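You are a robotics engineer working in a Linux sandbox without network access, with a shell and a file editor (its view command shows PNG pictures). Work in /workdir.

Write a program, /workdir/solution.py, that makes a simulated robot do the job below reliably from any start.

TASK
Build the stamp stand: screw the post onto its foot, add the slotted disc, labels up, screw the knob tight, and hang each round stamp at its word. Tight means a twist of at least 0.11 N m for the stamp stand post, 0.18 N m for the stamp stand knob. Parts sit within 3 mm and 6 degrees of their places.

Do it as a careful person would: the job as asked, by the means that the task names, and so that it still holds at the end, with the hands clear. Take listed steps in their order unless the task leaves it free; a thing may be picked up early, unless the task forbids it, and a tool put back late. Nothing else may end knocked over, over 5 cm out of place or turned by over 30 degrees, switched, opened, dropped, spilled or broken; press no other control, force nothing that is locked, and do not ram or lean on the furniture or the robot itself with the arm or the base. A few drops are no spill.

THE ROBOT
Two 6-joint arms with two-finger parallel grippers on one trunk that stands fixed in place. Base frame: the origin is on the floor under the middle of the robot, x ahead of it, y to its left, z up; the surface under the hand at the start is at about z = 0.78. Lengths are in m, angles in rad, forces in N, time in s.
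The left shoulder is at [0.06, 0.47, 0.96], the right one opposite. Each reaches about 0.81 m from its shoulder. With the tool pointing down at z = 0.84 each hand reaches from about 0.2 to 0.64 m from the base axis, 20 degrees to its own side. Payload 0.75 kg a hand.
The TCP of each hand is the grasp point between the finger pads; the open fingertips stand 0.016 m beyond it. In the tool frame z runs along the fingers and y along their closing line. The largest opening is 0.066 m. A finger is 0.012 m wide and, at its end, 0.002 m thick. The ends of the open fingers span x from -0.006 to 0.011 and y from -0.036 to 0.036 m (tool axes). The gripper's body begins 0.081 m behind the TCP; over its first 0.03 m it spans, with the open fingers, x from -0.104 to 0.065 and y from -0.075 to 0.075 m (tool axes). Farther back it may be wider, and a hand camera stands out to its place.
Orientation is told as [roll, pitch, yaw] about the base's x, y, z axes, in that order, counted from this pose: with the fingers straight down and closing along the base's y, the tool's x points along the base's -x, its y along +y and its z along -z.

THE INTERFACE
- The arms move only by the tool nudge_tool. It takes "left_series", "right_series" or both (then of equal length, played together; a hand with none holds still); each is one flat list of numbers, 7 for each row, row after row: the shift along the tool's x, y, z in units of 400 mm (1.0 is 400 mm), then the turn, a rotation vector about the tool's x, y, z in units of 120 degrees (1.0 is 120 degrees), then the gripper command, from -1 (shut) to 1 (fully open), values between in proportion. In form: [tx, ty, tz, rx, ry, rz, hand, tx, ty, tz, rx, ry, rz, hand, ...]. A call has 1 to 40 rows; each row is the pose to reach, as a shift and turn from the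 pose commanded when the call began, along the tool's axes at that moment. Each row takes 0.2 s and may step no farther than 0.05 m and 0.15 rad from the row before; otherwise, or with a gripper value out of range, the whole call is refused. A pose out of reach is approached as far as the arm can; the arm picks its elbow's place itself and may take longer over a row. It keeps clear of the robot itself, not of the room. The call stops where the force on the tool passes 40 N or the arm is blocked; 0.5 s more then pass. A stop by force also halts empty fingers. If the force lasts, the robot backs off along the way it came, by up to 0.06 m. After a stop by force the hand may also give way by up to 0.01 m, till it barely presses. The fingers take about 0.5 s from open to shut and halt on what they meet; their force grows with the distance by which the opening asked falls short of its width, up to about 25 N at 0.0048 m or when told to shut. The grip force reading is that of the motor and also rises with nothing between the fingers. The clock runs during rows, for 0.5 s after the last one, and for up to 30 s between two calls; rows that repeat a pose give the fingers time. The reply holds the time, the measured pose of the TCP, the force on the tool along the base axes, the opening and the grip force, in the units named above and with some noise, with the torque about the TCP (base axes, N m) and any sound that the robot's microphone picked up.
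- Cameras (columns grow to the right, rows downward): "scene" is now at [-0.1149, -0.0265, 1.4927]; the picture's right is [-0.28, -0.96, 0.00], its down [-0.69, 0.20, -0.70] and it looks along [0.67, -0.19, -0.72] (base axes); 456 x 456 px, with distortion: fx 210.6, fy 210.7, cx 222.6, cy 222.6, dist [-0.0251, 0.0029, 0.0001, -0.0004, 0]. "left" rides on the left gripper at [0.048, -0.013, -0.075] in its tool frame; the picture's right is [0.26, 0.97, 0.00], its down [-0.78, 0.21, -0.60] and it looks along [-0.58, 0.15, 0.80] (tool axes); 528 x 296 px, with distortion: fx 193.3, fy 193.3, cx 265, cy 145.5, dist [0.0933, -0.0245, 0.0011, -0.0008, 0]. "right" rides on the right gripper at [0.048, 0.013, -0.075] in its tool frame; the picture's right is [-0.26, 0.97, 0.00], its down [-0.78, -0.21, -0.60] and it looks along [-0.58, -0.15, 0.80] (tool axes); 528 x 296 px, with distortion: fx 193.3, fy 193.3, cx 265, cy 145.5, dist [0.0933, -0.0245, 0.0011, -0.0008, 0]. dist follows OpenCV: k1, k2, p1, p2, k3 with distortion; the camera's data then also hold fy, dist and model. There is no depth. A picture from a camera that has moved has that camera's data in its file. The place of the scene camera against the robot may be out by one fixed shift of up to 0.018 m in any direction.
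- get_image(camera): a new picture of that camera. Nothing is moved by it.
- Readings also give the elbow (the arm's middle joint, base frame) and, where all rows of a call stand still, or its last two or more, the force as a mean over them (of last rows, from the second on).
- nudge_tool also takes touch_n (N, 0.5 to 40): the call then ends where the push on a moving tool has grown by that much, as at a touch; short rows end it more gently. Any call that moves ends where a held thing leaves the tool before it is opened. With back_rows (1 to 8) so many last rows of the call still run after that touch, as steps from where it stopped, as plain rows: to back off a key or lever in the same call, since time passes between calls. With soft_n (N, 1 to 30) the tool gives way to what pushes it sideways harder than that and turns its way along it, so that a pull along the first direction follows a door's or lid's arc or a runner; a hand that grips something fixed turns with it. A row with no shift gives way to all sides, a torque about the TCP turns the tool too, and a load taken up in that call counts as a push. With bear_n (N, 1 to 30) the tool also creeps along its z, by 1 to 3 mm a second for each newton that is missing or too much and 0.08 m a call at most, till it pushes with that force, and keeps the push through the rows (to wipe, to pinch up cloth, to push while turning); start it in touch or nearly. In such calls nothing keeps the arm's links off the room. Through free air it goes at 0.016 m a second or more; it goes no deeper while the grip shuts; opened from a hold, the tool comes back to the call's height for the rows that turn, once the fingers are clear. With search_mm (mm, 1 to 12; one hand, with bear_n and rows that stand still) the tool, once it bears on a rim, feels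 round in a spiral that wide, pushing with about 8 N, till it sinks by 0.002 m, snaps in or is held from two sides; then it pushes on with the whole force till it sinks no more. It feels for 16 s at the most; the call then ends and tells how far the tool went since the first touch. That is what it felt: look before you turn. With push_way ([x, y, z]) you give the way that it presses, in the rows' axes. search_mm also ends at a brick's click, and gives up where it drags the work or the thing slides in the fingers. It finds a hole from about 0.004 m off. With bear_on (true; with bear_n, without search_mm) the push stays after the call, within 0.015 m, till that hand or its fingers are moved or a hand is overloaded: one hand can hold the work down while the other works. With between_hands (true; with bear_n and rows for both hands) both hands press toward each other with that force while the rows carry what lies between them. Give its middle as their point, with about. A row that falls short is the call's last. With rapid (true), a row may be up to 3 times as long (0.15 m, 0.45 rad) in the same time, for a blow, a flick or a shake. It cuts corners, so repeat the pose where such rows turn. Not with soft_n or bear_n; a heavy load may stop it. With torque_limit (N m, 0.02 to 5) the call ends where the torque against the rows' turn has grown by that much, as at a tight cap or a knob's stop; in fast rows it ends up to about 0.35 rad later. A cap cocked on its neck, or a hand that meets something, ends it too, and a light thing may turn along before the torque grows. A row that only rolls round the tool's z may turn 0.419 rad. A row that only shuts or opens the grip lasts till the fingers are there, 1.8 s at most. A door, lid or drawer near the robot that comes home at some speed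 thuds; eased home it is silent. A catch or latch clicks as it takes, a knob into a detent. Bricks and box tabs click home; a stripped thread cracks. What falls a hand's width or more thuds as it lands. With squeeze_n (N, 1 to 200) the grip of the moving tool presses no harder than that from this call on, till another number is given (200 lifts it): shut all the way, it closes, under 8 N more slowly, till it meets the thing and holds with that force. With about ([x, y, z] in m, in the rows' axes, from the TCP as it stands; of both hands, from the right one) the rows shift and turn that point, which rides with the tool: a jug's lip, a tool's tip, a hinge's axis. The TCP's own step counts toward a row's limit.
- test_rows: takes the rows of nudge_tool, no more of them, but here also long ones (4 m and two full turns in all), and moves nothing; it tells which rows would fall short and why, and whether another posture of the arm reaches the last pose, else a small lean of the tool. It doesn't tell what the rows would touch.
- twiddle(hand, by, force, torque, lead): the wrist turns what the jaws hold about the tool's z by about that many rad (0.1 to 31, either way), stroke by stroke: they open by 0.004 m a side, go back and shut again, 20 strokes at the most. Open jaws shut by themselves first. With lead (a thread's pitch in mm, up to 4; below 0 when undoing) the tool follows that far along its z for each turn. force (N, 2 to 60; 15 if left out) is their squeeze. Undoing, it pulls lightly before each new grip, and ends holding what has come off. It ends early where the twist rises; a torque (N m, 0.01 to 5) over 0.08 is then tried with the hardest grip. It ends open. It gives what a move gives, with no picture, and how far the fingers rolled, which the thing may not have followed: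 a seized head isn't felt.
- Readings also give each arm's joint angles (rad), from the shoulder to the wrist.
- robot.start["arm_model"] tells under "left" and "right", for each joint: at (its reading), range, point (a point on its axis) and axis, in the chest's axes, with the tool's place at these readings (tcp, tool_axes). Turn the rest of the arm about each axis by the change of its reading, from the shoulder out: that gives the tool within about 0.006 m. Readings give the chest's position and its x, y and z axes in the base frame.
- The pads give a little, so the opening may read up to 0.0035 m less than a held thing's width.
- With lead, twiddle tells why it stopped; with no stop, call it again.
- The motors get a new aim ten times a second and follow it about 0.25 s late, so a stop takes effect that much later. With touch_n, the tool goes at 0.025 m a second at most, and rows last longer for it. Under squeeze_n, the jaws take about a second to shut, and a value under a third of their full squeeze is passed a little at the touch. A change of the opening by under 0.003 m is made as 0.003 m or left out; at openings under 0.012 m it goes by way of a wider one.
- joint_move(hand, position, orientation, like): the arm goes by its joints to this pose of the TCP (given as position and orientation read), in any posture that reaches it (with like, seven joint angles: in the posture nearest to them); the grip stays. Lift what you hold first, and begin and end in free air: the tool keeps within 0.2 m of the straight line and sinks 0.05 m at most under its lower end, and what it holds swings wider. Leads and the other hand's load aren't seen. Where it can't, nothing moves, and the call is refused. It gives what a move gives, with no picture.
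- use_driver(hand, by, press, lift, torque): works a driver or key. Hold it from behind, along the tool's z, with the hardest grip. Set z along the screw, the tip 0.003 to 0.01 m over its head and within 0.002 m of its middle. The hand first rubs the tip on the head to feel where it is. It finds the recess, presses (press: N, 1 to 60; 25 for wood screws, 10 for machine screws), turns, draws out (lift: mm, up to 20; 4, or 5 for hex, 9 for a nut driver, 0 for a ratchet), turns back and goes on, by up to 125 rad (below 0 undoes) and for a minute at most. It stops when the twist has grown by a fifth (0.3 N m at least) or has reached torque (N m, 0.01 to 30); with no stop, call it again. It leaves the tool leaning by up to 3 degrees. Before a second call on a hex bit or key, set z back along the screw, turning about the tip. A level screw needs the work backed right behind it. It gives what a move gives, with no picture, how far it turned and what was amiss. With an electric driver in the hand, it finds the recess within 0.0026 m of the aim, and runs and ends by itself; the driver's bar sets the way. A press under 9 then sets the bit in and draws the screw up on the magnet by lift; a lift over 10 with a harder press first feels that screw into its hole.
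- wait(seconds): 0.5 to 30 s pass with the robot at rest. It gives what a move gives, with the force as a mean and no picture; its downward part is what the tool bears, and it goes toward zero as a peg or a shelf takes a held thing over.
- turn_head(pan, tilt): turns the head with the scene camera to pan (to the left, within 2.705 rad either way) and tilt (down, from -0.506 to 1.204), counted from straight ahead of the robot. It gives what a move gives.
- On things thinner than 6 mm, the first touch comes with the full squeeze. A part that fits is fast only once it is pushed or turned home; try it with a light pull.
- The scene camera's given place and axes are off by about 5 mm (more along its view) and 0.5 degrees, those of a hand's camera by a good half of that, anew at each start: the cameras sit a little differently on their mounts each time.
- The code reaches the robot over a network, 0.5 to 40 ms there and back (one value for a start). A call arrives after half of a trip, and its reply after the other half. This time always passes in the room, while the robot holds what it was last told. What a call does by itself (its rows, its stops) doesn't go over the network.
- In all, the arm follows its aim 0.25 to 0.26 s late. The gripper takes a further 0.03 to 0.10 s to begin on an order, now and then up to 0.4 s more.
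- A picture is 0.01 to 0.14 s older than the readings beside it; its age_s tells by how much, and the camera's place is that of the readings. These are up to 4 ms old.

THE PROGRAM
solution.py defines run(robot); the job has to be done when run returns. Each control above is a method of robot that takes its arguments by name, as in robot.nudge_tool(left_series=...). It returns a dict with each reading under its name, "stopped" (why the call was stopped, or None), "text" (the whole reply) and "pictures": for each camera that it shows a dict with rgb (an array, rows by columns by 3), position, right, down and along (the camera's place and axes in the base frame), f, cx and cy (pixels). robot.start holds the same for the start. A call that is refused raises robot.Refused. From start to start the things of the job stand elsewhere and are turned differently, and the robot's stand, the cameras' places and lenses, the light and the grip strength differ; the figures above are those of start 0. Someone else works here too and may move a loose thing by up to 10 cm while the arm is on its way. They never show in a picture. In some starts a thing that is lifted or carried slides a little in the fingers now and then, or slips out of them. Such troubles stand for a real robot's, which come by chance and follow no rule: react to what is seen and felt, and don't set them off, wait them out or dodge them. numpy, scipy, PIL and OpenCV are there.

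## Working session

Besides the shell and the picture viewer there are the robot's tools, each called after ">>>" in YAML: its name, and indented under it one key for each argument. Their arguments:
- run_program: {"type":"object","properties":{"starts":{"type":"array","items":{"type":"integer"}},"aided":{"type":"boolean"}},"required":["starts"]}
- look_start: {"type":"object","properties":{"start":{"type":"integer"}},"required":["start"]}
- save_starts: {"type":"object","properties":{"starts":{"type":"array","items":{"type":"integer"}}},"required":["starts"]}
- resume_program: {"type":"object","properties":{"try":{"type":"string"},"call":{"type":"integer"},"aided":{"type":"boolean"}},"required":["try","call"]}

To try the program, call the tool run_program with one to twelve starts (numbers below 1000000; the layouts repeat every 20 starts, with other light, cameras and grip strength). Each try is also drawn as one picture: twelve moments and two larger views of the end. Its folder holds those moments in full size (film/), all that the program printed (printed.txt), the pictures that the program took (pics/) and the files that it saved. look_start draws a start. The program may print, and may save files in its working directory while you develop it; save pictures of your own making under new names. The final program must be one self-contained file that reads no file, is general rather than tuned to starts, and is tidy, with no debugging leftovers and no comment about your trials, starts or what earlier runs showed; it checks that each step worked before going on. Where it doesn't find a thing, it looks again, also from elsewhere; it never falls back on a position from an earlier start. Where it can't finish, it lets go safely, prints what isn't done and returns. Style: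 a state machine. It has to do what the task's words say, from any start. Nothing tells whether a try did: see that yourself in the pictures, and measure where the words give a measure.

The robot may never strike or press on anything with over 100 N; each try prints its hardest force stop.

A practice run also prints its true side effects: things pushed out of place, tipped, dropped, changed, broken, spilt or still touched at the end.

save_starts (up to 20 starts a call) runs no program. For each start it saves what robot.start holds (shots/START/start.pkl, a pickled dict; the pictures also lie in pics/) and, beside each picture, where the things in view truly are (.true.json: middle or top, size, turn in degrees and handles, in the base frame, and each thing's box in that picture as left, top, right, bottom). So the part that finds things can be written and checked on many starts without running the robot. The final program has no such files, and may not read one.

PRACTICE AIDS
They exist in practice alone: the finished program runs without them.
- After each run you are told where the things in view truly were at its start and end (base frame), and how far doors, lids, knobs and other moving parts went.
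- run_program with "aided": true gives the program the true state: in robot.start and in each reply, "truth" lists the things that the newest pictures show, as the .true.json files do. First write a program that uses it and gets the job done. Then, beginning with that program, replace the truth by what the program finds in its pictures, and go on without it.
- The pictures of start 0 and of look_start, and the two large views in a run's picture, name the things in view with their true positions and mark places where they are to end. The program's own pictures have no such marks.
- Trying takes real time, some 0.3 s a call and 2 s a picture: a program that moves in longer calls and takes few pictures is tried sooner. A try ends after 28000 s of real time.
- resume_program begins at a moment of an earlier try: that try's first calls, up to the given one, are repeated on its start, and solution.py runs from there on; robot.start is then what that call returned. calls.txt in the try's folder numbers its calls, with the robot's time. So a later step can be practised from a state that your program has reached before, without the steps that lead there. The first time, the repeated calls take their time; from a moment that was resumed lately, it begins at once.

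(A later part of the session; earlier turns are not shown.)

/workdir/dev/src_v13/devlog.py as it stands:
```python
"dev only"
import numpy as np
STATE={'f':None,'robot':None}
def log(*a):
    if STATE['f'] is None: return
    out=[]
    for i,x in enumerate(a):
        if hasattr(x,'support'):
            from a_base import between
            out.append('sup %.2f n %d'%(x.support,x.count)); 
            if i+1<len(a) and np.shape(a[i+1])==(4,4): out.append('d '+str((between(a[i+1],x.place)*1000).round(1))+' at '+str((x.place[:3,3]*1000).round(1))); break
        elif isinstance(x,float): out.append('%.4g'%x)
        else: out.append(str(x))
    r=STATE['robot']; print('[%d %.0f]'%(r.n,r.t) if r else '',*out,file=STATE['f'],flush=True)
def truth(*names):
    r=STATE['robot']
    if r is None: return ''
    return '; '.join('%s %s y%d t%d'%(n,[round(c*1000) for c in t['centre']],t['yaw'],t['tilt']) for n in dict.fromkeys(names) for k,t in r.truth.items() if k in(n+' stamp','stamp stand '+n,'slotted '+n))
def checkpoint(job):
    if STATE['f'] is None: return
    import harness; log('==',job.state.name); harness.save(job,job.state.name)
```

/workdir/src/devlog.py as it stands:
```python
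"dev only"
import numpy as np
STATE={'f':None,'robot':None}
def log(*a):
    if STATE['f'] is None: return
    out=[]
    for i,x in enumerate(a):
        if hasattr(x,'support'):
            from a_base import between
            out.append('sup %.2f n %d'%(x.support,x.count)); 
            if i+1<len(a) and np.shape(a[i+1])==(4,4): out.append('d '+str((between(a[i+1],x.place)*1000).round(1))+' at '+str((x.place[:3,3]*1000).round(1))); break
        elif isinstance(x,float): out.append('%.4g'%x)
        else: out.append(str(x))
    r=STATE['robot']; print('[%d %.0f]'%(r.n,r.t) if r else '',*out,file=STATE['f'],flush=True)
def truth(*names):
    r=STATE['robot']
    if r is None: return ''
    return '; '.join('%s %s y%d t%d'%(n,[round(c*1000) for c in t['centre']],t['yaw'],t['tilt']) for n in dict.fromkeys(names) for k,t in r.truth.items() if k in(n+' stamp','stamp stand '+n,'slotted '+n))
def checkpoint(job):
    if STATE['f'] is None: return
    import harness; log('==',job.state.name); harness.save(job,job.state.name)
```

```bash
cd /workdir; cat src/a_base.py src/b_vision.py
```

```text
"""Builds the stamp stand: post on the foot, slotted disc, knob, and ten stamps at their words.

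The parts are found by colour and located by fitting their outlines to the hand cameras'
pictures. The same fits calibrate both arms. A state machine (class Job) does the steps.
"""
import collections
import copy
import enum
import itertools

import cv2
import numpy as np
from scipy.optimize import linear_sum_assignment

from devlog import log, truth, checkpoint  # BUILD

DESK_Z = 0.78
UP = np.array([0.0, 0.0, 1.0])


# ---------------------------------------------------------------- rigid motions

def rot(vector):
    """Rotation matrix of a rotation vector."""
    return cv2.Rodrigues(np.asarray(vector, float))[0]


def rot_y(angle):
    return rot([0, angle, 0])


def rot_z(angle):
    return rot([0, 0, angle])


def rotvec(R):
    """Rotation vector of a rotation matrix."""
    v = np.array([R[2, 1] - R[1, 2], R[0, 2] - R[2, 0], R[1, 0] - R[0, 1]]) / 2
    return v if np.trace(R) > 2.9999 else cv2.Rodrigues(np.ascontiguousarray(R))[0].ravel()


def frame(R=None, p=(0, 0, 0)):
    M = np.eye(4)
    if R is not None:
        M[:3, :3] = R
    M[:3, 3] = p
    return M


def inverse(M):
    return frame(M[:3, :3].T, -M[:3, :3].T @ M[:3, 3])


def apply(M, points):
    return points @ M[:3, :3].T + M[:3, 3]


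def nudge(x):
    """Frame of a shift x[:3] and a turn x[3:]."""
    return frame(rot(x[3:]), x[:3])


def between(A, B):
    """Shift and turn from frame A to frame B, along A's axes."""
    D = inverse(A) @ B
    return np.r_[D[:3, 3], rotvec(D[:3, :3])]


def shifted(M, by):
    return frame(M[:3, :3], M[:3, 3] + by)


def at_height(M, z):
    return frame(M[:3, :3], [M[0, 3], M[1, 3], z])


def unit(v):
    return v / (np.linalg.norm(v, axis=-1, keepdims=True) + 1e-12)


def wrap(angle):
    return (angle + np.pi) % (2 * np.pi) - np.pi


def turn_onto(a, b):
    """The least rotation that takes the direction a to the direction b."""
    axis = np.cross(a, b)
    return rot(unit(axis) * np.arctan2(np.linalg.norm(axis), a @ b))


def tilt_of(M):
    return np.arccos(np.clip(M[2, 2], -1, 1))


def yaw_of(M):
    return np.arctan2(M[1, 0], M[0, 0])


def apart(A, B):
    """Level distance between two frames."""
    return np.linalg.norm(A[:2, 3] - B[:2, 3])


def standing(xy, z=DESK_Z, yaw=0.0):
    return frame(rot_z(yaw), [xy[0], xy[1], z])


def tool_pose(p, yaw, lean=0.0):
    """Fingers down, the hand's camera looking toward yaw, the fingertips leaning that way."""
    return frame(rot_z(yaw) @ rot_y(np.pi - lean), p)


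def blend(A, B, share):
    return A @ nudge(between(A, B) * share)


# ---------------------------------------------------------------- arm geometry

class Linkage:
    """Waist, shoulder, elbow, forearm roll, wrist pitch and wrist roll of one arm."""
    UPPER_ARM = np.array([0.05955, 0.0, 0.3])
    FOREARM = 0.3
    HAND = 0.2
    AXES = (2, 1, 1, 2, 1, 2)
    LOW = np.array([-3.0, -1.7, 0.16, -2.9, 0.15, -2.95])
    HIGH = np.array([3.0, 1.17, 3.0, 2.9, 2.14, 2.95])

    def __init__(self, shoulder):
        self.base = frame(None, shoulder)

    def chain(self, q):
        """The tool's frame, and each joint's axis and a point on it."""
        links = (0 * UP, self.UPPER_ARM, self.FOREARM * UP, 0 * UP, 0 * UP, self.HAND * UP)
        R, p, axes, points = self.base[:3, :3], self.base[:3, 3], [], []
        for angle, axis, link in zip(q, self.AXES, links):
            axes.append(R[:, axis])
            points.append(p)
            R = R @ (rot_y(angle) if axis == 1 else rot_z(angle))
            p = p + R @ link
        return frame(R, p), np.array(axes), np.array(points)

    def pose(self, q):
        return self.chain(q)[0]

    def angles(self, M):
        """Joint angles for a tool frame, the elbow up; the arm is stretched if that is too far."""
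        M = inverse(self.base) @ M
        w = M[:3, 3] - self.HAND * M[:3, 2]
        upper, bend = np.linalg.norm(self.UPPER_ARM), np.arctan2(*self.UPPER_ARM[::2])
        cos = (w @ w - upper ** 2 - self.FOREARM ** 2) / (2 * upper * self.FOREARM)
        elbow = np.arccos(np.clip(cos, -1, 1))
        shoulder = np.arctan2(np.hypot(w[0], w[1]), w[2]) - np.arctan2(
            self.FOREARM * np.sin(elbow), upper + self.FOREARM * np.cos(elbow))
        waist = np.arctan2(w[1], w[0])
        W = (rot_z(waist) @ rot_y(shoulder + elbow)).T @ M[:3, :3]
        return np.array([waist, shoulder - bend, elbow + bend, np.arctan2(W[1, 2], W[0, 2]),
                         np.arccos(np.clip(W[2, 2], -1, 1)), np.arctan2(W[2, 1], -W[2, 0])])

    def within_limits(self, q):
        return bool(np.all(q > self.LOW) and np.all(q < self.HIGH))

    def overreach(self, M, reach):
        """The level shift toward the shoulder that brings the wrist within this reach."""
        wrist = M[:3, 3] - self.HAND * M[:3, 2] - self.base[:3, 3]
        level = np.linalg.norm(wrist[:2])
        excess = level - np.sqrt(max(reach ** 2 - wrist[2] ** 2, 0))
        return -max(excess, 0) * np.r_[wrist[:2] / level, 0]

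    def gravity(self, q):
        """The torque of the arm's own weight on each joint."""
        tool, axes, points = self.chain(q)
        masses = ((0.8, (points[1] + points[2]) / 2, 2), (0.8, (points[2] + points[4]) / 2, 4),
                  (0.75, apply(tool, np.array([-0.01, 0, -0.11])), 6))
        return sum((np.cross(middle - points, -9.81 * mass * UP) * axes).sum(1) * (np.arange(6) < borne_by)
                   for mass, middle, borne_by in masses)

    def heading(self, p):
        return np.arctan2(p[1] - self.base[1, 3], p[0] - self.base[0, 3])


def read_pose(reply, side):
    roll, pitch, yaw = reply[side + "_orientation"]
    R = rot_z(yaw) @ rot_y(pitch) @ rot([roll, 0, 0]) @ rot_y(np.pi)
    return frame(R, reply[side + "_position"])
from a_base import *  # BUILD
# ---------------------------------------------------------------- pictures

WOOD = np.array([0.92, 0.69, 0.45])
# Hue (degrees), saturation and brightness of each material, in light that shows the desk as WOOD.
PAINTS = {
    "void": ((-14, 11), (0.28, 2), (0.3, 9)),
    "rush": ((13, 28), (0.3, 2), (1.12, 9)),
    "due": ((43, 62), (0.4, 2), (0.3, 9)),
    "posted": ((95, 160), (0.15, 2), (0.2, 9)),
    "sent": ((165, 197), (0.25, 2), (0.2, 9)),
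    "copy": ((210, 238), (0.3, 2), (0.2, 9)),
    "audit": ((248, 292), (0.22, 2), (0.2, 9)),
    "draft": ((305, 348), (0.14, 0.6), (0.7, 9)),
    "final": (None, (-1, 0.2), (1.02, 9)),
    "credit": (None, (-1, 0.27), (-1, 0.98)),
    "black": (None, (-1, 0.27), (-1, 0.85)),
    "steel": (None, (-1, 0.27), (0.3, 9)),
    "plate": (None, (-1, 0.18), (0.65, 9)),
    "finger": (None, (-1, 2), (-1, 0.42)),
    "wood": ((24, 39), (0.2, 0.75), (0.45, 9)),
}
WORDS = tuple(PAINTS)[:10]


def window(x, limits, soft):
    return np.clip(np.minimum(x - limits[0], limits[1] - x) / soft + 0.5, 0, 1)


class View:
    """One picture of a hand's camera, with the arm's state when it was taken."""

    def __init__(self, picture, arm):
        self.arm, self.angles, self.opening, self.held = arm, arm.angles.copy(), arm.opening, arm.held
        self.rgb = picture["rgb"].astype(np.float32)
        self.size = np.array(self.rgb.shape[1::-1])
        self.focal = np.array([picture["f"], picture.get("fy", picture["f"])])
        self.centre = np.array([picture["cx"], picture["cy"]])
        self.lens = np.array(picture.get("dist", np.zeros(5)), float)
        self.maps = {}
        self.mask_fingers()
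        self.balance()

    @property
    def camera(self):
        return self.arm.pose_at(self.angles) @ self.arm.mount

    def pixels(self, points):
        """Where points given in the camera's frame show in the picture."""
        depth = np.maximum(points[..., 2], 1e-3)
        x, y = points[..., 0] / depth, points[..., 1] / depth
        k1, k2, p1, p2, k3 = self.lens
        r2 = np.minimum(x * x + y * y, 3.5)
        gain = 1 + r2 * (k1 + r2 * (k2 + r2 * k3))
        bent = (x * gain + 2 * p1 * x * y + p2 * (r2 + 2 * x * x),
                y * gain + 2 * p2 * x * y + p1 * (r2 + 2 * y * y))
        return np.clip(np.stack(bent, -1), -9, 9) * self.focal + self.centre

    def project(self, points):
        return self.pixels(apply(inverse(self.camera), points))

    @staticmethod
    def sample(image, uv, method=cv2.INTER_LINEAR):
        grid = uv.reshape(-1, uv.shape[-2], 2).astype(np.float32)
        values = cv2.remap(image, grid, None, method, borderMode=cv2.BORDER_CONSTANT)
        return values.reshape(uv.shape[:-1] + image.shape[2:])

    def mask_fingers(self):
        """self.clear is 1 where the picture shows the room and not the hand."""
        self.clear = np.zeros(self.rgb.shape[:2], np.float32)
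        self.clear[2:-2, 2:-2] = 1
        self.inside = self.clear.copy()
        self.clear[int(0.8 * self.size[1]):] = 0
        for corners in Fingers(self.opening).blocks():
            self.hide(apply(inverse(self.arm.mount), corners))

    def hide(self, points):
        """Masks the convex body with these points, given in the camera's frame."""
        hull = cv2.convexHull(np.round(self.pixels(points)).astype(np.int32))
        cv2.fillConvexPoly(self.clear, hull, 0)
        cv2.polylines(self.clear, [hull], True, 0, 5)

    def hide_part(self, name, place, above=0.0):
        """Masks those of a part's cylinders that reach above this height."""
        for points in hoops(name):
            if apply(place, points)[:, 2].max() > above:
                self.hide(apply(inverse(self.camera) @ place, points))

    def balance(self):
        """Takes the colour of the light from the desk's wood, or from the last picture of it."""
        hue, saturation, value = cv2.split(cv2.cvtColor(self.rgb, cv2.COLOR_RGB2HSV))
        wooden = (abs(hue - 31) < 9) & (saturation > 0.35) & (value > 60) & (self.clear > 0)
        if wooden.sum() > 4000 or self.arm.light is None and wooden.any():
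            self.arm.light = np.median(self.rgb[wooden], axis=0) / WOOD
        light = self.arm.light if self.arm.light is not None else np.full(3, 200.0)
        self.colours = cv2.GaussianBlur(self.rgb / light.astype(np.float32), (0, 0), 0.6)
        self.hsv = cv2.split(cv2.cvtColor(self.colours, cv2.COLOR_RGB2HSV))

    def likeness(self, paint):
        """How much each pixel looks like the material, from 0 to 1."""
        if paint not in self.maps:
            hues, saturations, values = PAINTS[paint]
            like = window(self.hsv[1], saturations, 0.12) * window(self.hsv[2], values, 0.2)
            if hues:
                middle, half = (hues[0] + hues[1]) / 2, (hues[1] - hues[0]) / 2
                like *= window((self.hsv[0] - middle + 180) % 360 - 180, (-half, half), half / 2)
            self.maps[paint] = like.astype(np.float32)
        return self.maps[paint]


# ---------------------------------------------------------------- shapes

class Edges:
    """Points on a shape's edges, each with the edge's way, the way into the part and its paint."""

    def __init__(self):
        self.rows, self.paints = [], []

    def add(self, points, along, inward, paint=None, keep=slice(None)):
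        rows = np.hstack(np.broadcast_arrays(points, along, inward))[keep]
        self.rows.append(rows)
        self.paints += [paint or ""] * len(rows)

    def line(self, a, b, count, inward, paint=None):
        a, b = np.asarray(a, float), np.asarray(b, float)
        shares = (np.arange(count)[:, None] + 0.5) / count
        self.add(a + (b - a) * shares, unit(b - a), np.asarray(inward, float), paint)

    def arrays(self):
        rows = np.vstack(self.rows)
        return rows[:, :3], rows[:, 3:6], rows[:, 6:], np.array(self.paints)


def spokes(angles):
    """Radial and tangential directions at these angles."""
    cos, sin = np.cos(angles), np.sin(angles)
    return np.stack([cos, sin, 0 * cos], -1), np.stack([-sin, cos, 0 * cos], -1)


def seen_past(points, eye, radius, bottom, top):
    """True where the line of sight misses an upright cylinder about the origin."""
    ray = eye - points
    rise = np.where(abs(ray[:, 2]) < 1e-9, 1e-9, ray[:, 2])
    a, b = (bottom - points[:, 2]) / rise, (top - points[:, 2]) / rise
    first, last = np.clip(np.minimum(a, b), 0, 1), np.clip(np.maximum(a, b), 0, 1)
    nearest = -(points[:, :2] * ray[:, :2]).sum(1) / ((ray[:, :2] ** 2).sum(1) + 1e-12)
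    passing = points[:, :2] + np.clip(nearest, first, last)[:, None] * ray[:, :2]
    return (last <= first) | (np.linalg.norm(passing, axis=1) > radius)


class Turned:
    """A stack of cylinders: radius, bottom, top, edge rounding (mm), paint, outlines that show."""

    def __init__(self, *pieces):
        self.pieces = [(*(np.array(piece[:4]) / 1000), *piece[4:]) for piece in pieces]
        self.radius = max(piece[0] for piece in self.pieces)
        self.height = max(piece[2] for piece in self.pieces)
        self.solids = [piece[:3] for piece in self.pieces]

    def edges(self, eye):
        found = Edges()
        distance, bearing = np.hypot(eye[0], eye[1]), np.arctan2(eye[1], eye[0])
        for piece in self.pieces:
            radius, bottom, top, rounding, paint, outlines = piece
            own = Edges()
            count = int(np.clip(radius * 2600, 12, 90))
            out, along = spokes(np.arange(count) * 2 * np.pi / count)
            facing = out @ eye > radius
            for name, z, end in (("top", top, 1), ("bottom", bottom, -1)):
                core = out * (radius - rounding) + UP * (z - end * rounding)
                normal = unit(np.cross(along, eye - core))
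                normal *= np.sign((normal * (out + end * UP)).sum(1))[:, None]
                shows = facing != (end * (eye[2] - z) > 0)
                own.add(core + rounding * normal, along, -normal, paint, shows & (name in outlines))
            if "side" in outlines and distance > 1.5 * radius:
                for out in spokes(bearing + np.arccos(radius / distance) * np.array([-1, 1]))[0]:
                    own.line(out * radius + UP * (bottom + rounding), out * radius + UP * (top - rounding),
                             int(np.clip((top - bottom) * 300, 2, 16)), -out, paint)
            points, along, inward, _ = own.arrays()
            shows = np.ones(len(points), bool)
            for other in self.pieces:
                if other is not piece:
                    shows &= seen_past(points, eye, other[0] + 0.0004, other[1] + 0.0004, other[2] - 0.0004)
            found.add(points, along, inward, paint, shows)
        return found.arrays()


class Disc:
    """The slotted disc; its x axis runs along a label and that label's slot."""
    radius, height = 0.084, 0.02
    PLATE, LIP, HUB, HOLE = 0.0042, 0.0056, 0.013, 0.00425
    LABEL = (0.02415, 0.0561, 0.00595)
    SLOT = (0.06205, 0.077, 0.00555)
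    solids = [(radius, 0.0, LIP), (HUB, 0.0, height)]

    def edges(self, eye):
        found = Edges()
        (near, far, wide), (end, mouth, half) = self.LABEL, self.SLOT
        level = UP * self.PLATE
        for k in range(10):
            x, y = spokes(k * np.pi / 5)
            for side in (-1, 1):
                found.line(level + (near + 0.002) * x + side * wide * y,
                           level + (far - 0.002) * x + side * wide * y, 4, side * y, "plate")
                slant = (side * eye @ y - half) / eye[2]
                if slant > -0.15:
                    edge = level * (slant > 0) + side * half * y
                    found.line(edge + (end + 0.002) * x, edge + mouth * x, 5, side * y, "plate")
            found.line(level + far * x - 0.004 * y, level + far * x + 0.004 * y, 2, x, "plate")
            found.line(level + near * x - 0.004 * y, level + near * x + 0.004 * y, 2, -x)
            if eye @ x < end:
                found.line(level + end * x - 0.0035 * y, level + end * x + 0.0035 * y, 2, -x, "plate")
            out, along = spokes((k + 0.5) * np.pi / 5 + np.array([-0.15, -0.07, 0.07, 0.15]))
            found.add(out * self.radius + UP * self.LIP, along, -out, "plate", out @ eye < 0.07)
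        points, along, inward, paints = found.arrays()
        shows = seen_past(points, eye, 0.016, 0, 0.04)
        return points[shows], along[shows], inward[shows], paints[shows]


class Fingers:
    """The two fingers, in the tool's frame."""
    TIP = 0.016

    def __init__(self, opening):
        self.half = opening / 2

    def corner(self, side, near, outer, back):
        x = 0.0083 + 0.2 * back if near else -0.0015 - 0.357 * back
        y = 0.002 + 0.438 * back if outer else 0.099 * back
        return np.array([x, side * (self.half + y), self.TIP - back])

    def blocks(self):
        return [np.array([self.corner(side, near, outer, back) for near in (0, 1) for outer in (0, 1)
                          for back in (0, 0.02, 0.04, 0.055, 0.068)]) for side in (-1, 1)]

    def edges(self, eye):
        found = Edges()
        for side in (-1, 1):
            found.line(self.corner(side, 1, 1, 0.003), self.corner(side, 1, 1, 0.036), 12, [-1, 0, 0], "finger")
            if side * eye[1] < self.half - 0.005:
                found.line(self.corner(side, 0, 0, 0.003), self.corner(side, 0, 0, 0.036), 12, [0, side, 0], "finger")
                a, b = self.corner(side, 0, 0, 0), self.corner(side, 1, 0, 0)
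                found.line(0.85 * a + 0.15 * b, 0.15 * a + 0.85 * b, 6, [0, side, 0], "finger")
        return found.arrays()


def stamp_head(word):
    return 10.6, 51, 69.4, 0.7, word, "top side bottom"


STAMP_BODY = (13.5, 1.4, 16.4, 0.6, None, "top side bottom"), (4.2, 16.4, 51, 0, None, "side")
SHAPES = {word: Turned(*STAMP_BODY, stamp_head(word)) for word in WORDS}
HEADS = {word: Turned(stamp_head(word)) for word in WORDS}  # what shows of a stamp that hangs
SHAPES["foot"] = Turned((55.6, 0, 13.8, 2.8, "black", "top side bottom"), (14.8, 13.8, 22.5, 0.3, None, "top"),
                        (3.6, 22.5, 34.3, 0.7, None, "top side"))
SHAPES["post"] = Turned((9.9, 0, 84, 0.3, None, "top side bottom"), (3.9, 84, 116, 2.3, "steel", "top side"))
SHAPES["knob"] = Turned((15, 0, 18, 1, "black", "top side bottom"))
SHAPES["disc"] = Disc()


def lies(place):
    return tilt_of(place) > 0.8


def hangs(name, place):
    return name in WORDS and not lies(place) and place[2, 3] > DESK_Z + 0.04


def footprint(name, place):
    """The middle and the radius of the circle that a part covers on the desk."""
    half = place[:2, 2] * SHAPES[name].height / 2
    return place[:2, 3] + half, SHAPES[name].radius + np.linalg.norm(half)


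def hoops(name, spacing=1.0):
    """Points on rings round each cylinder of a part."""
    out = spokes(np.arange(16) * np.pi / 8)[0]
    return [np.vstack([radius * out + z * UP for z in np.linspace(bottom, top, int((top - bottom) / spacing) + 2)])
            for radius, bottom, top in SHAPES[name].solids]


# ---------------------------------------------------------------- fitting a shape to a picture

class Sight:
    """A shape fitted to one picture: its frame in the camera's, and how well that is known."""

    def __init__(self, view, shape, guess, spread, reach=6):
        """guess is the shape's frame in the camera's, spread its uncertainty along its own axes,
        and reach how many pixels it may be off."""
        self.view, self.shape, self.pose = view, shape, guess
        self.count, self.support = 0, 0.0
        self.weight, self.pull = np.zeros((6, 6)), np.zeros(6)
        self.mask = view.inside if isinstance(shape, Fingers) else view.clear
        prior = np.diag(1 / np.asarray(spread, float) ** 2)
        if not self.trace():
            return
        residual = self.normals @ self.best_shift(reach)
        self.measure(self.uv + residual[:, None] * self.normals, np.ones(len(residual)), 3.0)
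        self.improve(guess, prior)
        for span in (3.0, 2.0, 1.5):
            if not self.trace():
                return
            targets, strength = self.match(span)
            for tolerance in (span / 2, span / 3, span / 4):
                self.measure(targets, strength, tolerance)
                self.improve(guess, prior)
        self.measure(targets, strength, 0.4)
        self.hits = strength * (abs(self.misses) < 0.8)
        self.count, self.support = len(strength), self.hits.mean()

    @property
    def place(self):
        return self.view.camera @ self.pose

    def trace(self):
        """Projects the edges that show; the normals point into the part."""
        points, along, inward, paints = self.shape.edges(inverse(self.pose)[:3, 3])
        if len(points) < 8:
            return False
        uv, ahead, within = (self.view.pixels(apply(self.pose, points + step * 1e-4)) for step in (0, along, inward))
        normals = unit((ahead - uv)[:, ::-1] * [1, -1])
        normals *= np.where(((within - uv) * normals).sum(1) < 0, -1, 1)[:, None]
        shows = (self.view.sample(self.mask, uv) > 0.99) & (apply(self.pose, points)[:, 2] > 0.02)
        self.points, self.uv, self.normals, self.paints = points[shows], uv[shows], normals[shows], paints[shows]
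        self.shown = shows.mean()
        return shows.sum() >= 8

    def paint_share(self, uv):
        """How well the colour just inside each place uv[point, trial] suits its edge."""
        share = np.ones(uv.shape[:2], np.float32)
        for paint in set(self.paints) - {""}:
            rows = self.paints == paint
            inner = uv[rows] + 2.0 * self.normals[rows, None]
            share[rows] = self.view.sample(self.view.likeness(paint), inner)
        return share

    def contrast(self, uv, gap, method=cv2.INTER_LINEAR):
        across = gap * self.normals[:, None]
        a, b = (self.view.sample(self.view.colours, uv + side * across, method) for side in (-1, 1))
        return a - b

    def best_shift(self, reach):
        steps = np.arange(-int(reach), int(reach) + 1.0)
        shifts = np.stack(np.meshgrid(steps, steps), -1).reshape(-1, 2)
        uv = self.uv[:, None] + shifts
        strength = np.sqrt(np.minimum(np.linalg.norm(self.contrast(uv, 1.0), axis=2), 0.4))
        score = (strength * (0.3 + self.paint_share(uv))).mean(0)
        return shifts[np.argmax(score * (1 - 0.1 * (shifts ** 2).sum(1) / reach ** 2))]

    def match(self, span):
        """The nearest clear edge across each point, and whether there is one."""
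        steps = np.arange(-span - 0.5, span + 0.51, 0.5)
        uv = self.uv[:, None] + steps[:, None] * self.normals[:, None]
        along = (self.normals[:, ::-1] * [1, -1])[:, None]
        change = sum(self.contrast(uv + side * along, 0.5, cv2.INTER_CUBIC) for side in (-0.8, 0, 0.8)) / 3
        change = np.linalg.norm(change, axis=2)
        before, peak, after = change[:, :-2], change[:, 1:-1], change[:, 2:]
        offsets = steps[1:-1] + 0.25 * np.clip((before - after) / np.minimum(before - 2 * peak + after, -1e-9), -2, 2)
        share = self.paint_share(uv[:, 1:-1])
        score = np.sqrt(peak) * (0.3 + share) * np.exp(-(offsets / span) ** 2)
        score *= (peak >= before) & (peak > after) & (peak > 0.015)
        best = (np.arange(len(score)), score.argmax(1))
        strength = (score[best] > 0) * np.minimum(peak[best] / 0.05, 1) * (0.5 + 0.5 * share[best])
        return self.uv + offsets[best][:, None] * self.normals, strength

    def measure(self, targets, strength, tolerance):
        """The misfit's curvature and slope; blur may move all edges in or out alike."""
        seen = apply(self.pose, self.points)
        uv = self.view.pixels(seen)
        self.misses = ((uv - targets) * self.normals).sum(1)
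        slope = np.stack([((self.view.pixels(seen + 1e-5 * axis) - uv) * self.normals).sum(1) / 1e-5
                          for axis in self.pose[:3, :3].T], 1)
        J = np.hstack([slope, np.cross(self.points, slope), np.ones((len(uv), 1))])
        w = strength / (tolerance ** 2 + self.misses ** 2)
        H, g = J.T @ (J * w[:, None]), J.T @ (w * self.misses)
        blur = H[:6, 6] / (H[6, 6] + 1 / 0.2 ** 2)
        self.weight, self.pull = H[:6, :6] - np.outer(blur, H[6, :6]), g[:6] - blur * g[6]

    def improve(self, guess, prior):
        step = np.linalg.solve(self.weight + prior, self.pull + prior @ between(guess, self.pose))
        self.pose = self.pose @ nudge(-step)
        self.pull = self.pull - self.weight @ step
```

```bash
cd /workdir; cat src/c_find.py src/d_arm.py
```

```text
from b_vision import *  # BUILD
# ---------------------------------------------------------------- calibration

ROUGH = [0.015, 0.015, 0.012, 0.05, 0.05, 0.1]       # spreads of a standing part, arm not calibrated
UPRIGHT = [0.006, 0.006, 0.0004, 0.003, 0.003, 0.1]  # the same, arm calibrated
LYING = [0.001, 0.005, 0.005, 0.1, 0.01, 0.01]       # of a lying part, whose x axis points down


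class Calibration:
    """Joint offsets, arm bases and camera mounts that make all sights of standing parts agree."""
    ARM_SPREAD = np.array([0.025] * 6 + [0.006] * 3 + [0.005, 0.005, 0.001] + [0.004] * 3 + [0.005] * 3)
    PART_SPREAD = np.array([1, 1, 1e-5, 1e-5, 1e-5, 1])

    def __init__(self, arms):
        self.arms = arms
        self.places = {}
        self.records = []

    def add(self, key, sight):
        """key names a part that has not moved between its sights; None stands for the fingers."""
        if key is not None and key not in self.places:
            self.places[key] = standing(sight.place[:2, 3], yaw=yaw_of(sight.place))
        slack = 0.0005 if key is None else 0.0002 + 0.0015 * np.linalg.norm(sight.pose[:3, 3])
        soften = np.linalg.inv(np.eye(6) + sight.weight * np.array([slack] * 3 + [0.002] * 3) ** 2)
        weight = soften @ sight.weight
        values, vectors = np.linalg.eigh((weight + weight.T) / 2)
        scale = np.sqrt(np.maximum(values, 0) + 1.0)
        self.records.append((key, sight.view.arm, sight.view.angles, sight.pose,
                             scale[:, None] * vectors.T, vectors.T @ soften @ sight.pull / scale))

    def forget_parts(self):
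        self.places = {}
        self.records = [record for record in self.records if record[0] is None]

    def solve(self, tolerances=(1000, 200, 40, 12, 12, 12)):
        size = len(self.ARM_SPREAD)
        first = {arm: size * k for k, arm in enumerate(self.arms)}
        first.update({key: size * len(self.arms) + 6 * k for k, key in enumerate(self.places)})
        prior = 1 / np.r_[np.tile(self.ARM_SPREAD, len(self.arms)), np.tile(self.PART_SPREAD, len(self.places))] ** 2
        for tolerance in tolerances:
            H = np.diag(prior)
            g = prior * np.r_[np.concatenate([arm.errors for arm in self.arms]), np.zeros(6 * len(self.places))]
            for key, arm, angles, pose, scale, rest in self.records:
                misfit, J = self.linearise(key, arm, angles, pose)
                columns = first[arm] + np.arange(size)
                if key is not None:
                    J, columns = np.hstack([J, np.eye(6)]), np.r_[columns, first[key] + np.arange(6)]
                error, J = scale @ misfit + rest, scale @ J
                w = 1 / (1 + error @ error / tolerance)
                H[np.ix_(columns, columns)] += w * J.T @ J
                g[columns] += w * J.T @ error
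            step = -np.linalg.solve(H, g)
            for arm in self.arms:
                arm.set_errors(arm.errors + step[first[arm]:][:size])
            for key in self.places:
                self.places[key] = self.places[key] @ nudge(step[first[key]:][:6] * [1, 1, 0, 0, 0, 1])

    def linearise(self, key, arm, angles, pose):
        """How far the predicted frame lies from the fitted one, and its slope by the arm's errors."""
        tool, axes, points = arm.linkage.chain(angles + arm.offsets)
        camera = tool @ arm.mount
        place = tool if key is None else self.places[key]
        motions = [np.hstack([np.cross(axes, place[:3, 3] - points), axes])]
        for M in (arm.linkage.base, camera):
            own = M[:3, :3].T
            motions += [np.hstack([own, 0 * own]), np.hstack([np.cross(own, place[:3, 3] - M[:3, 3]), own])]
        motions = np.vstack(motions)
        if key is None:
            motions[:12] = 0
        J = -np.hstack([motions[:, :3] @ place[:3, :3], motions[:, 3:] @ place[:3, :3]]).T
        return between(pose, inverse(camera) @ place), J


# ---------------------------------------------------------------- finding parts

class Plan:
    """A level grid over the desk, onto which pictures are laid out."""
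    CELL = 0.002

    def __init__(self, low=(0.14, -0.82), high=(0.66, 0.42)):
        self.low = np.array(low)
        x, y = (np.arange(a, b, self.CELL) for a, b in zip(low, high))
        self.xy = np.stack(np.meshgrid(x, y, indexing="ij"), -1)
        self.laid = {}

    def cell(self, xy):
        return tuple(np.clip(np.round((xy - self.low) / self.CELL).astype(int), 0, np.array(self.xy.shape[:2]) - 1))

    def lay(self, view, paint, z):
        """The paint's likeness at this height, and where the view shows that place from above."""
        if (view, z) not in self.laid:
            eye = view.camera[:3, 3]
            uv = view.project(np.dstack([self.xy, np.full(self.xy.shape[:2], z)])).astype(np.float32)
            steep = np.linalg.norm(self.xy - eye[:2], axis=2) < 1.15 * (eye[2] - z)
            self.laid[view, z] = uv, view.sample(view.clear, uv) * steep
        uv, shown = self.laid[view, z]
        return view.sample(view.likeness(paint), uv) * shown, shown

    def mean_over(self, image, reach, shape):
        """The image's mean over a shape laid round each cell; shape(x, y) tells which offsets are in it."""
        cells = int(np.ceil(reach / self.CELL))
        kernel = shape(*np.mgrid[-cells:cells + 1, -cells:cells + 1] * self.CELL).astype(np.float32)
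        return cv2.filter2D(image, -1, kernel / kernel.sum(), borderType=cv2.BORDER_CONSTANT)

    def ring(self, image, inner, outer):
        return self.mean_over(image, outer, lambda x, y: (np.hypot(x, y) >= inner) & (np.hypot(x, y) <= outer))

    def bars(self, image, azimuth, radius, length):
        """How much each place looks like the middle of a lying cylinder."""
        def outside(x, y):
            along, across = x * np.cos(azimuth) + y * np.sin(azimuth), y * np.cos(azimuth) - x * np.sin(azimuth)
            return np.maximum(abs(along) - length / 2, abs(across) - radius)
        reach = np.hypot(length / 2 + 0.008, radius + 0.008)
        return (self.mean_over(image, reach, lambda x, y: outside(x, y) < -0.001)
                - self.mean_over(image, reach, lambda x, y: abs(outside(x, y) - 0.0055) < 0.0025))

    def patches(self, view, paint, z, radius):
        """How much each place looks like a round patch of the paint, and whether it shows."""
        like, shown = self.lay(view, paint, z)
        bands = ((0.25 * radius, 0.92 * radius), (1.1 * radius + 0.002, 1.2 * radius + 0.005))
        cover = [self.ring(shown, *band) for band in bands]
        inside, around = (self.ring(like, *band) / np.maximum(share, 0.3) for band, share in zip(bands, cover))
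        shows = (cover[0] > (0.6 if radius > 0.03 else 0.9)) & (cover[1] > 0.4)
        return np.maximum(inside - around, 0) * shows, shows

    def near(self, xy, radius):
        return np.linalg.norm(self.xy - xy, axis=2) < radius


# The round face by which each part is found: its paint, height and radius.
FACES = {"disc": ("plate", 0.004, 0.084), "foot": ("black", 0.01, 0.056),
         **{word: (word, 0.069, 0.011) for word in WORDS},
         "post": ("steel", 0.084, 0.01), "knob": ("black", 0.018, 0.015)}
CONVINCING = 0.4  # the merit from which a part counts as found


def slot_angle(view, place):
    """The turn of a disc lying about at this place, up to the slots' spacing."""
    angles = np.arange(180) * np.pi / 90
    points = np.linspace(0.03, 0.078, 13)[:, None, None] * spokes(angles)[0] + UP * Disc.PLATE
    uv = view.project(points + place[:3, 3])
    plate, shown = view.sample(view.likeness("plate"), uv), view.sample(view.clear, uv)
    gaps = (np.average(plate, weights=shown + 1e-9) - plate) * shown
    return np.angle((gaps * np.exp(10j * angles)).sum()) / 10


def sight_of(view, name, place, spread, reach=0.005):
    """Fits a part that is expected within reach (m) of this place."""
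    shape = HEADS[name] if hangs(name, place) and view.held != name else SHAPES[name]
    guess = inverse(view.camera) @ place
    pixels = view.focal[0] * reach / max(np.linalg.norm(guess[:3, 3] + guess[:3, 2] * shape.height), 0.05)
    return Sight(view, shape, guess, spread, np.clip(pixels, 2, 14))


def best_sight(view, name, places, spread, reach):
    """The best fit of a part from these guesses, the likeliest first; a disc is also tried turned."""
    turns = np.array([0, 1, -1, 2, -2, 3, -3, 4, -4, 5]) * np.pi / 50 if name == "disc" else [0]
    sights = []
    for place, turn in itertools.product(places, turns):
        sights.append(sight_of(view, name, place @ frame(rot_z(turn)), spread, reach))
        if sights[-1].support > (0.8 if name == "disc" else 0.7):
            break
    return max(sights, key=lambda sight: sight.support)


def confirm(name, views, place, spread, reach=0.005):
    """How well the views agree that the part is about at this place (0 to 1), and just where it is."""
    sights = [sight_of(view, name, place, spread, reach) for view in views]
    sights = [sight for sight in sights if sight.count and sight.shown > 0.75]
    if not sights:
        return 0.0, place
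    best = max(sights, key=lambda sight: sight.support)
    return sum(sight.support for sight in sights) / (len(sights) + 0.3), best.place


def find(name, views, plan, taken=(), slack=0.004, base=DESK_Z):
    """The best place for a standing part: its merit (0 to 1), its place and its sights.

    taken lists circles (middle, radius) where it is not; slack is how far the views may disagree."""
    paint, height, radius = FACES[name]
    maps = [plan.patches(view, paint, base + height, radius) for view in views]
    size = 2 * int(slack / plan.CELL) + 1
    votes = sum(cv2.blur(cv2.dilate(score, np.ones((size, size))), (size, size)) * shows for score, shows in maps)
    votes = votes / (sum(shows * 1.0 for _, shows in maps) + 0.5)
    for middle, extent in taken:
        votes[plan.near(middle, extent)] = 0
    best = (0.0, None, [])
    for _ in range(4):
        peak = np.unravel_index(votes.argmax(), votes.shape)
        if votes[peak] < max(0.1, 0.5 * best[0]):
            break
        around = plan.near(plan.xy[peak], 1.5 * slack + 0.002)
        merits, sights = [], []
        for view, (score, shows) in zip(views, maps):
            if shows[peak]:
                cell = np.unravel_index((score * around).argmax(), score.shape)
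                place = standing(plan.xy[cell], base)
                if name == "disc":
                    place = standing(plan.xy[cell], base, slot_angle(view, place))
                sight = None
                if score[cell] > 0.1:
                    sight = sight_of(view, name, place, ROUGH if slack > 0.01 else UPRIGHT, 0.004 + radius / 12)
                merits.append(sight.support * min(1.0, 0.3 + score[cell]) if sight else 0.0)
                if sight and sight.support > 0.4:
                    sights.append(sight)
        merit = sum(merits) / (len(merits) + 0.3)
        if sights and merit > best[0]:
            middle = np.median([sight.place[:2, 3] for sight in sights], axis=0)
            lead = max(sights, key=lambda sight: sight.support * sight.count).place
            best = (merit, standing(middle, base, yaw_of(lead)), sights)
        votes[plan.near(plan.xy[peak], radius + slack + 0.01)] = 0
    return best


def find_all(names, views, slack):
    """The place and the sights of each of these parts that shows."""
    plan, found, taken = Plan(), {}, []
    for name in names:
        merit, place, sights = find(name, views, plan, taken, slack)
        log("find", name, round(merit, 2), len(sights))  # BUILD
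        if merit > CONVINCING:
            if name == "disc":
                align_slots(sights, place)
            found[name] = place, sights
            taken.append((place[:2, 3], SHAPES[name].radius + 0.008))
    return found


def find_lying(name, views, plan, taken):
    """The best place for a stamp, post or knob that lies on its side: its merit and its place."""
    solids = SHAPES[name].solids
    radius, bottom, top = solids[-1] if name in WORDS else solids[0]
    slope = np.arctan2(solids[0][0] - radius, top - solids[0][2])
    laid = [plan.lay(view, FACES[name][0], DESK_Z + radius) for view in views]
    like = sum(like for like, _ in laid) / (sum(shown for _, shown in laid) + 0.3)
    free = ~np.any([plan.near(middle, extent) for middle, extent in taken], axis=0)
    best = (0.0, None)
    for azimuth in np.arange(48) * np.pi / 24:
        votes = plan.bars(like, azimuth, radius, top - bottom) * free
        for _ in range(3):
            peak = np.unravel_index(votes.argmax(), votes.shape)
            share = min(1.0, 0.3 + votes[peak])
            if share < max(0.5, best[0]):
                break
            middle = frame(rot_z(azimuth) @ rot_y(np.pi / 2 + slope), [*plan.xy[peak], DESK_Z + radius])
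            showing = sorted((view for view, (_, shown) in zip(views, laid) if shown[peak] > 0.99),
                             key=lambda view: np.linalg.norm(view.camera[:3, 3] - middle[:3, 3]))
            merit, place = confirm(name, showing[:3], middle @ frame(None, -UP * (bottom + top) / 2), LYING, 0.004)
            best = max(best, (merit * share, place), key=lambda option: option[0])
            votes[plan.near(plan.xy[peak], top - bottom)] = 0
    return best


def label_colours(sights):
    """How much each of the disc's ten labels looks like each word's paint."""
    likeness, weight = np.zeros((10, len(WORDS))), np.full((10, 1), 1e-6)
    near, far, wide = Disc.LABEL
    x, y = np.meshgrid(np.linspace(near + 0.002, far - 0.002, 12), np.linspace(0.0015 - wide, wide - 0.0015, 5))
    patch = np.stack([x.ravel(), y.ravel(), np.full(x.size, Disc.PLATE)], 1)
    for sight in sights:
        view = sight.view
        uv = view.pixels(apply(sight.pose, np.array([patch @ rot_z(k * np.pi / 5).T for k in range(10)])))
        shown = view.sample(view.clear, uv) / np.linalg.norm(sight.pose[:3, 3]) ** 2
        likeness += np.stack([(view.sample(view.likeness(word), uv) * shown).sum(1) for word in WORDS], 1)
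        weight += shown.sum(1)[:, None]
    return likeness / weight


def align_slots(sights, place):
    """Numbers the slots of each sight of the disc as they are numbered at this place."""
    for sight in sights:
        turn = rot_z(np.round(between(sight.place, place)[5] / (np.pi / 5)) * np.pi / 5)
        change = np.kron(np.eye(2), turn)
        sight.pose = sight.pose @ frame(turn)
        sight.weight, sight.pull = change.T @ sight.weight @ change, change.T @ sight.pull
from c_find import *  # BUILD
# ---------------------------------------------------------------- moving an arm

FULL_OPENING = 0.066
FAST, SLOW = 0.17, 0.05  # m/s


class Trouble(Exception):
    """A step did not go as planned."""


class Arm:
    """One arm. Poses given to it are true ones; it allows for its errors, sag and friction."""
    ROW_TIME = 0.2
    EASY_REACH, FULL_REACH = 0.585, 0.593  # from the shoulder to the wrist
    # A joint rests off its aim by its sag, and trails it by its friction: rad, and rad per N m of weight.
    SAG = np.array([[0, 7, 6.6, 0, 0, 0], [0, 2.2, 0, 22, 5, 0]]) / 1000
    FRICTION = np.array([[2, 6.5, 7.3, 0.8, 1.5, 2], [0, 2.1, 0, 0, 0, 0]]) / 1000
    LEVERS = np.array([0.45, 0.45, 0.35, 0.2, 0.2, 0.07])      # m at the work per rad

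    def __init__(self, robot, side):
        self.robot, self.side = robot, side
        shoulder = [0.06, 0.47 if side == "left" else -0.47, 0.96]
        self.nominal, self.linkage = Linkage(shoulder), Linkage(shoulder)
        picture = robot.start["pictures"][side]
        u, _, v = np.linalg.svd(np.array([picture["right"], picture["down"], picture["along"]]).T)
        self.given_mount = inverse(read_pose(robot.start, side)) @ frame(u @ v, picture["position"])
        self.set_errors(np.zeros(18))
        self.light = None
        self.held, self.hold = None, None  # the part in the fingers and its frame in the tool's
        self.aimed_opening = FULL_OPENING
        self.lag = {-1: np.zeros(6), 1: np.zeros(6)}  # learnt rest of each joint's error, by its way
        self.read(robot.start)
        self.lose_track()

    def set_errors(self, errors):
        self.errors, self.offsets = errors, errors[:6]
        self.linkage.base = self.nominal.base @ nudge(errors[6:12])
        self.mount = self.given_mount @ nudge(errors[12:])

    def read(self, reply):
        """Takes the joint angles that best suit both the joints' and the tool's readings."""
        self.reply = reply
        mirror = -1 if self.side == "left" else 1
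        angles = np.delete(reply[self.side + "_joint angles"], 2) * [mirror, 1, 1, mirror, 1, mirror]
        tool, axes, points = self.nominal.chain(angles)
        measured = read_pose(reply, self.side)
        J = np.vstack([np.cross(axes, tool[:3, 3] - points).T / 0.0001, axes.T / 0.001, np.eye(6) / 0.0005])
        error = np.r_[(measured - tool)[:3, 3] / 0.0001, rotvec(measured[:3, :3] @ tool[:3, :3].T) / 0.001, np.zeros(6)]
        self.angles = angles + np.linalg.lstsq(J, error, rcond=None)[0]
        self.opening = reply[self.side + "_opening"]

    def pose_at(self, angles):
        return self.linkage.pose(angles + self.offsets)

    def angles_for(self, pose):
        return self.linkage.angles(pose) - self.offsets

    @property
    def pose(self):
        return self.pose_at(self.angles)

    @property
    def lean(self):
        """The hand's lean while the held part is upright."""
        return np.arctan2(-self.hold[0, 2], -self.hold[2, 2])

    def reaches(self, pose):
        return self.bends_to(pose) and not self.linkage.overreach(pose, self.EASY_REACH).any()

    def bends_to(self, pose):
        return self.linkage.within_limits(self.angles_for(pose))

    def drawn_in(self, pose):
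        return shifted(pose, self.linkage.overreach(pose, self.FULL_REACH))

    def view_pose(self, target, yaw, lean, distance):
        """A pose that shows the target just above the fingertips, leaning more where the reach asks it."""
        heading = self.linkage.heading(target)
        eye_to_target = self.mount[:3, 3] + distance * unit(np.array([-0.23, 0, 1]))
        for extra in np.radians(np.arange(0, 51, 5)):
            R = rot(-extra * spokes(heading)[1]) @ tool_pose(target, yaw, lean)[:3, :3]
            pose = frame(R, target - R @ eye_to_target)
            if self.reaches(pose):
                return pose
        return None

    def look(self):
        return View(self.robot.get_image(camera=self.side)["pictures"][self.side], self)

    def aim(self, angles, ways):
        """The command that brings the joints to these angles, each moving its way (-1, 0 or 1)."""
        weight = self.nominal.gravity(angles)
        lag = (self.lag[1] * (1 + ways) + self.lag[-1] * (1 - ways)) / 2
        sag, friction = self.SAG[0] + self.SAG[1] * weight, self.FRICTION[0] + self.FRICTION[1] * abs(weight)
        return self.nominal.pose(angles - sag - lag + ways * friction)

    def lose_track(self):
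        """After a call that moved the robot's aim by itself, that aim is only roughly known."""
        self.command, self.tracking = self.aim(self.angles, np.zeros(6)), False

    def regain_track(self):
        """Gives the robot an absolute aim again; to be called in free air."""
        if not self.tracking:
            self.command = self.aim(self.angles, np.zeros(6))
            R = self.command[:3, :3] @ rot_y(np.pi)
            turn = [np.arctan2(R[2, 1], R[2, 2]), -np.arcsin(R[2, 0]), np.arctan2(R[1, 0], R[0, 0])]
            try:
                self.read(self.robot.joint_move(hand=self.side, position=self.command[:3, 3].tolist(),
                                                orientation=[float(a) for a in turn],
                                                like=list(self.reply[self.side + "_joint angles"])))
                self.tracking = True
            except self.robot.Refused as refusal:
                print(f"The {self.side} arm goes on with a rough aim: {refusal}")

    def send(self, commands, **options):
        """Plays commanded poses as rows; returns why the robot stopped, or None."""
        rows, last = [], self.command
        for command in commands:
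            step = between(last, command)
            count = int(max(np.linalg.norm(step[:3]) / 0.049, np.linalg.norm(step[3:]) / 0.147)) + 1
            rows += [blend(last, command, (k + 1) / count) for k in range(count)]
            last = command
        return self.play(rows, **options)

    def play(self, rows, **options):
        grip = float(np.clip(2 * self.aimed_opening / FULL_OPENING - 1, -1, 1))
        units = np.array([0.4] * 3 + [np.radians(120)] * 3)
        for start in range(0, len(rows), 40):
            part = rows[start:start + 40]
            series = [float(x) for row in part for x in (*between(self.command, row) / units, grip)]
            self.read(self.robot.nudge_tool(**{self.side + "_series": series}, **options))
            self.command = part[-1]
            if self.reply["stopped"] or "bear_n" in options:
                self.lose_track()
                break
        return self.reply["stopped"]

    def leg(self, start, end, speed):
        """Poses along a straight leg, eased at its ends; the wrist rolls the way that it can."""
        def split(M):
            tilt = turn_onto(-UP, M[:3, 2])
            yaw = yaw_of(tilt.T @ M[:3, :3] @ rot_y(np.pi))
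            heading = self.linkage.heading(M[:3, 3])
            return np.r_[M[:3, 3], rotvec(tilt), heading + wrap(yaw - heading)]
        a, b = split(start), split(end)
        seconds = max(np.linalg.norm((b - a)[:3]) / speed, np.linalg.norm((b - a)[3:]) / (3.2 * speed))
        count = int(np.ceil(seconds / self.ROW_TIME + 0.7))
        t = np.arange(1, count + 1) / count
        shares = t - 0.35 * np.sin(2 * np.pi * t) / (2 * np.pi)
        return [self.drawn_in(frame(rot(x[3:6]) @ rot_z(x[6]) @ rot_y(np.pi), x[:3]))
                for x in a + shares[:, None] * (b - a)]

    def follow(self, poses, free=True, **options):
        """Takes the tool through these poses, one a row; in free air it learns from the result."""
        commands, ways, last = [], np.zeros(6), self.angles
        for pose in poses:
            angles = self.angles_for(pose)
            ways = np.where(abs(angles - last) * self.LEVERS > 0.00012, np.sign(angles - last), ways)
            commands.append(self.aim(angles, ways))
            last = angles
        resting = self.aim(last, ways * [1, 0, 0, 1, 1, 1])
        stopped = self.send(commands + [commands[-1], resting], **options)
        if free and self.tracking:
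            gain = 0.6 if len(poses) < 8 else 0.25
            for way, lag in self.lag.items():
                lag += gain * np.clip(self.angles - last, -0.004, 0.004) * (ways == way)
        return stopped

    def move(self, *poses, speed=FAST, free=True, **options):
        path, start = [], self.pose
        for pose in poses:
            path += self.leg(start, pose, speed)
            start = pose
        stopped = self.follow(path, free, **options)
        if stopped:
            raise Trouble(f"the {self.side} arm stopped: {stopped}")

    def miss(self, pose):
        error = between(pose, self.pose)
        return max(np.linalg.norm(error[:3]), 0.08 * np.linalg.norm(error[3:]))

    def settle(self, pose, tolerance=0.0006):
        """Corrects the tool's pose in free air until it is this close."""
        for _ in range(5):
            if self.miss(pose) < tolerance:
                break
            self.move(pose, speed=SLOW)

    def glide(self, start, end, tolerance):
        """Runs from start to end, again until it arrives no more than this to the side."""
        way = unit((end - start)[:3, 3])
        for attempt in range(4):
            if attempt or self.miss(start) > 0.004:
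                self.move(start, speed=SLOW)
            for share in (0.55, 1.0):
                self.move(blend(start, end, share), speed=SLOW)
            if np.linalg.norm(np.cross(way, (self.pose - end)[:3, 3] * [1, 1, 0])) < tolerance * (1 + attempt / 4):
                break
        log("glide", attempt, (self.pose - end)[:3, 3] * 1000)  # BUILD

    def set_opening(self, opening, **options):
        self.aimed_opening = opening
        return self.send([self.command], **options)

    def roll(self, angle, step=0.41, **options):
        """Rolls the tool about its own axis, by step rad a row at most; returns why it stopped."""
        count = int(abs(angle) / step) + 1
        return self.play([self.command @ frame(rot_z(angle * (k + 1) / count)) for k in range(count)], **options)

    def push(self, step):
        """Shifts the tool by a short step, also where the robot's aim is only roughly known."""
        goal = shifted(self.pose, step)
        if self.tracking:
            self.move(goal, speed=SLOW * 1.5)
        else:
            step = self.drawn_in(goal)[:3, 3] - self.pose[:3, 3]
            self.send([shifted(self.command, step * share) for share in (0.15, 0.4, 0.7, 1, 1)])

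    def back_off(self, distance):
        self.push(-distance * self.pose[:3, 2])

    def rest(self, seconds):
        self.read(self.robot.wait(seconds=seconds))

    def twist(self, readings=1):
        """The mean torque (N m) with which the hand turns its work clockwise."""
        moments = [self.reply[self.side + "_moment"][2]]
        while len(moments) < readings:
            self.rest(0.5)
            moments.append(self.reply[self.side + "_moment"][2])
        return np.mean(moments)
```

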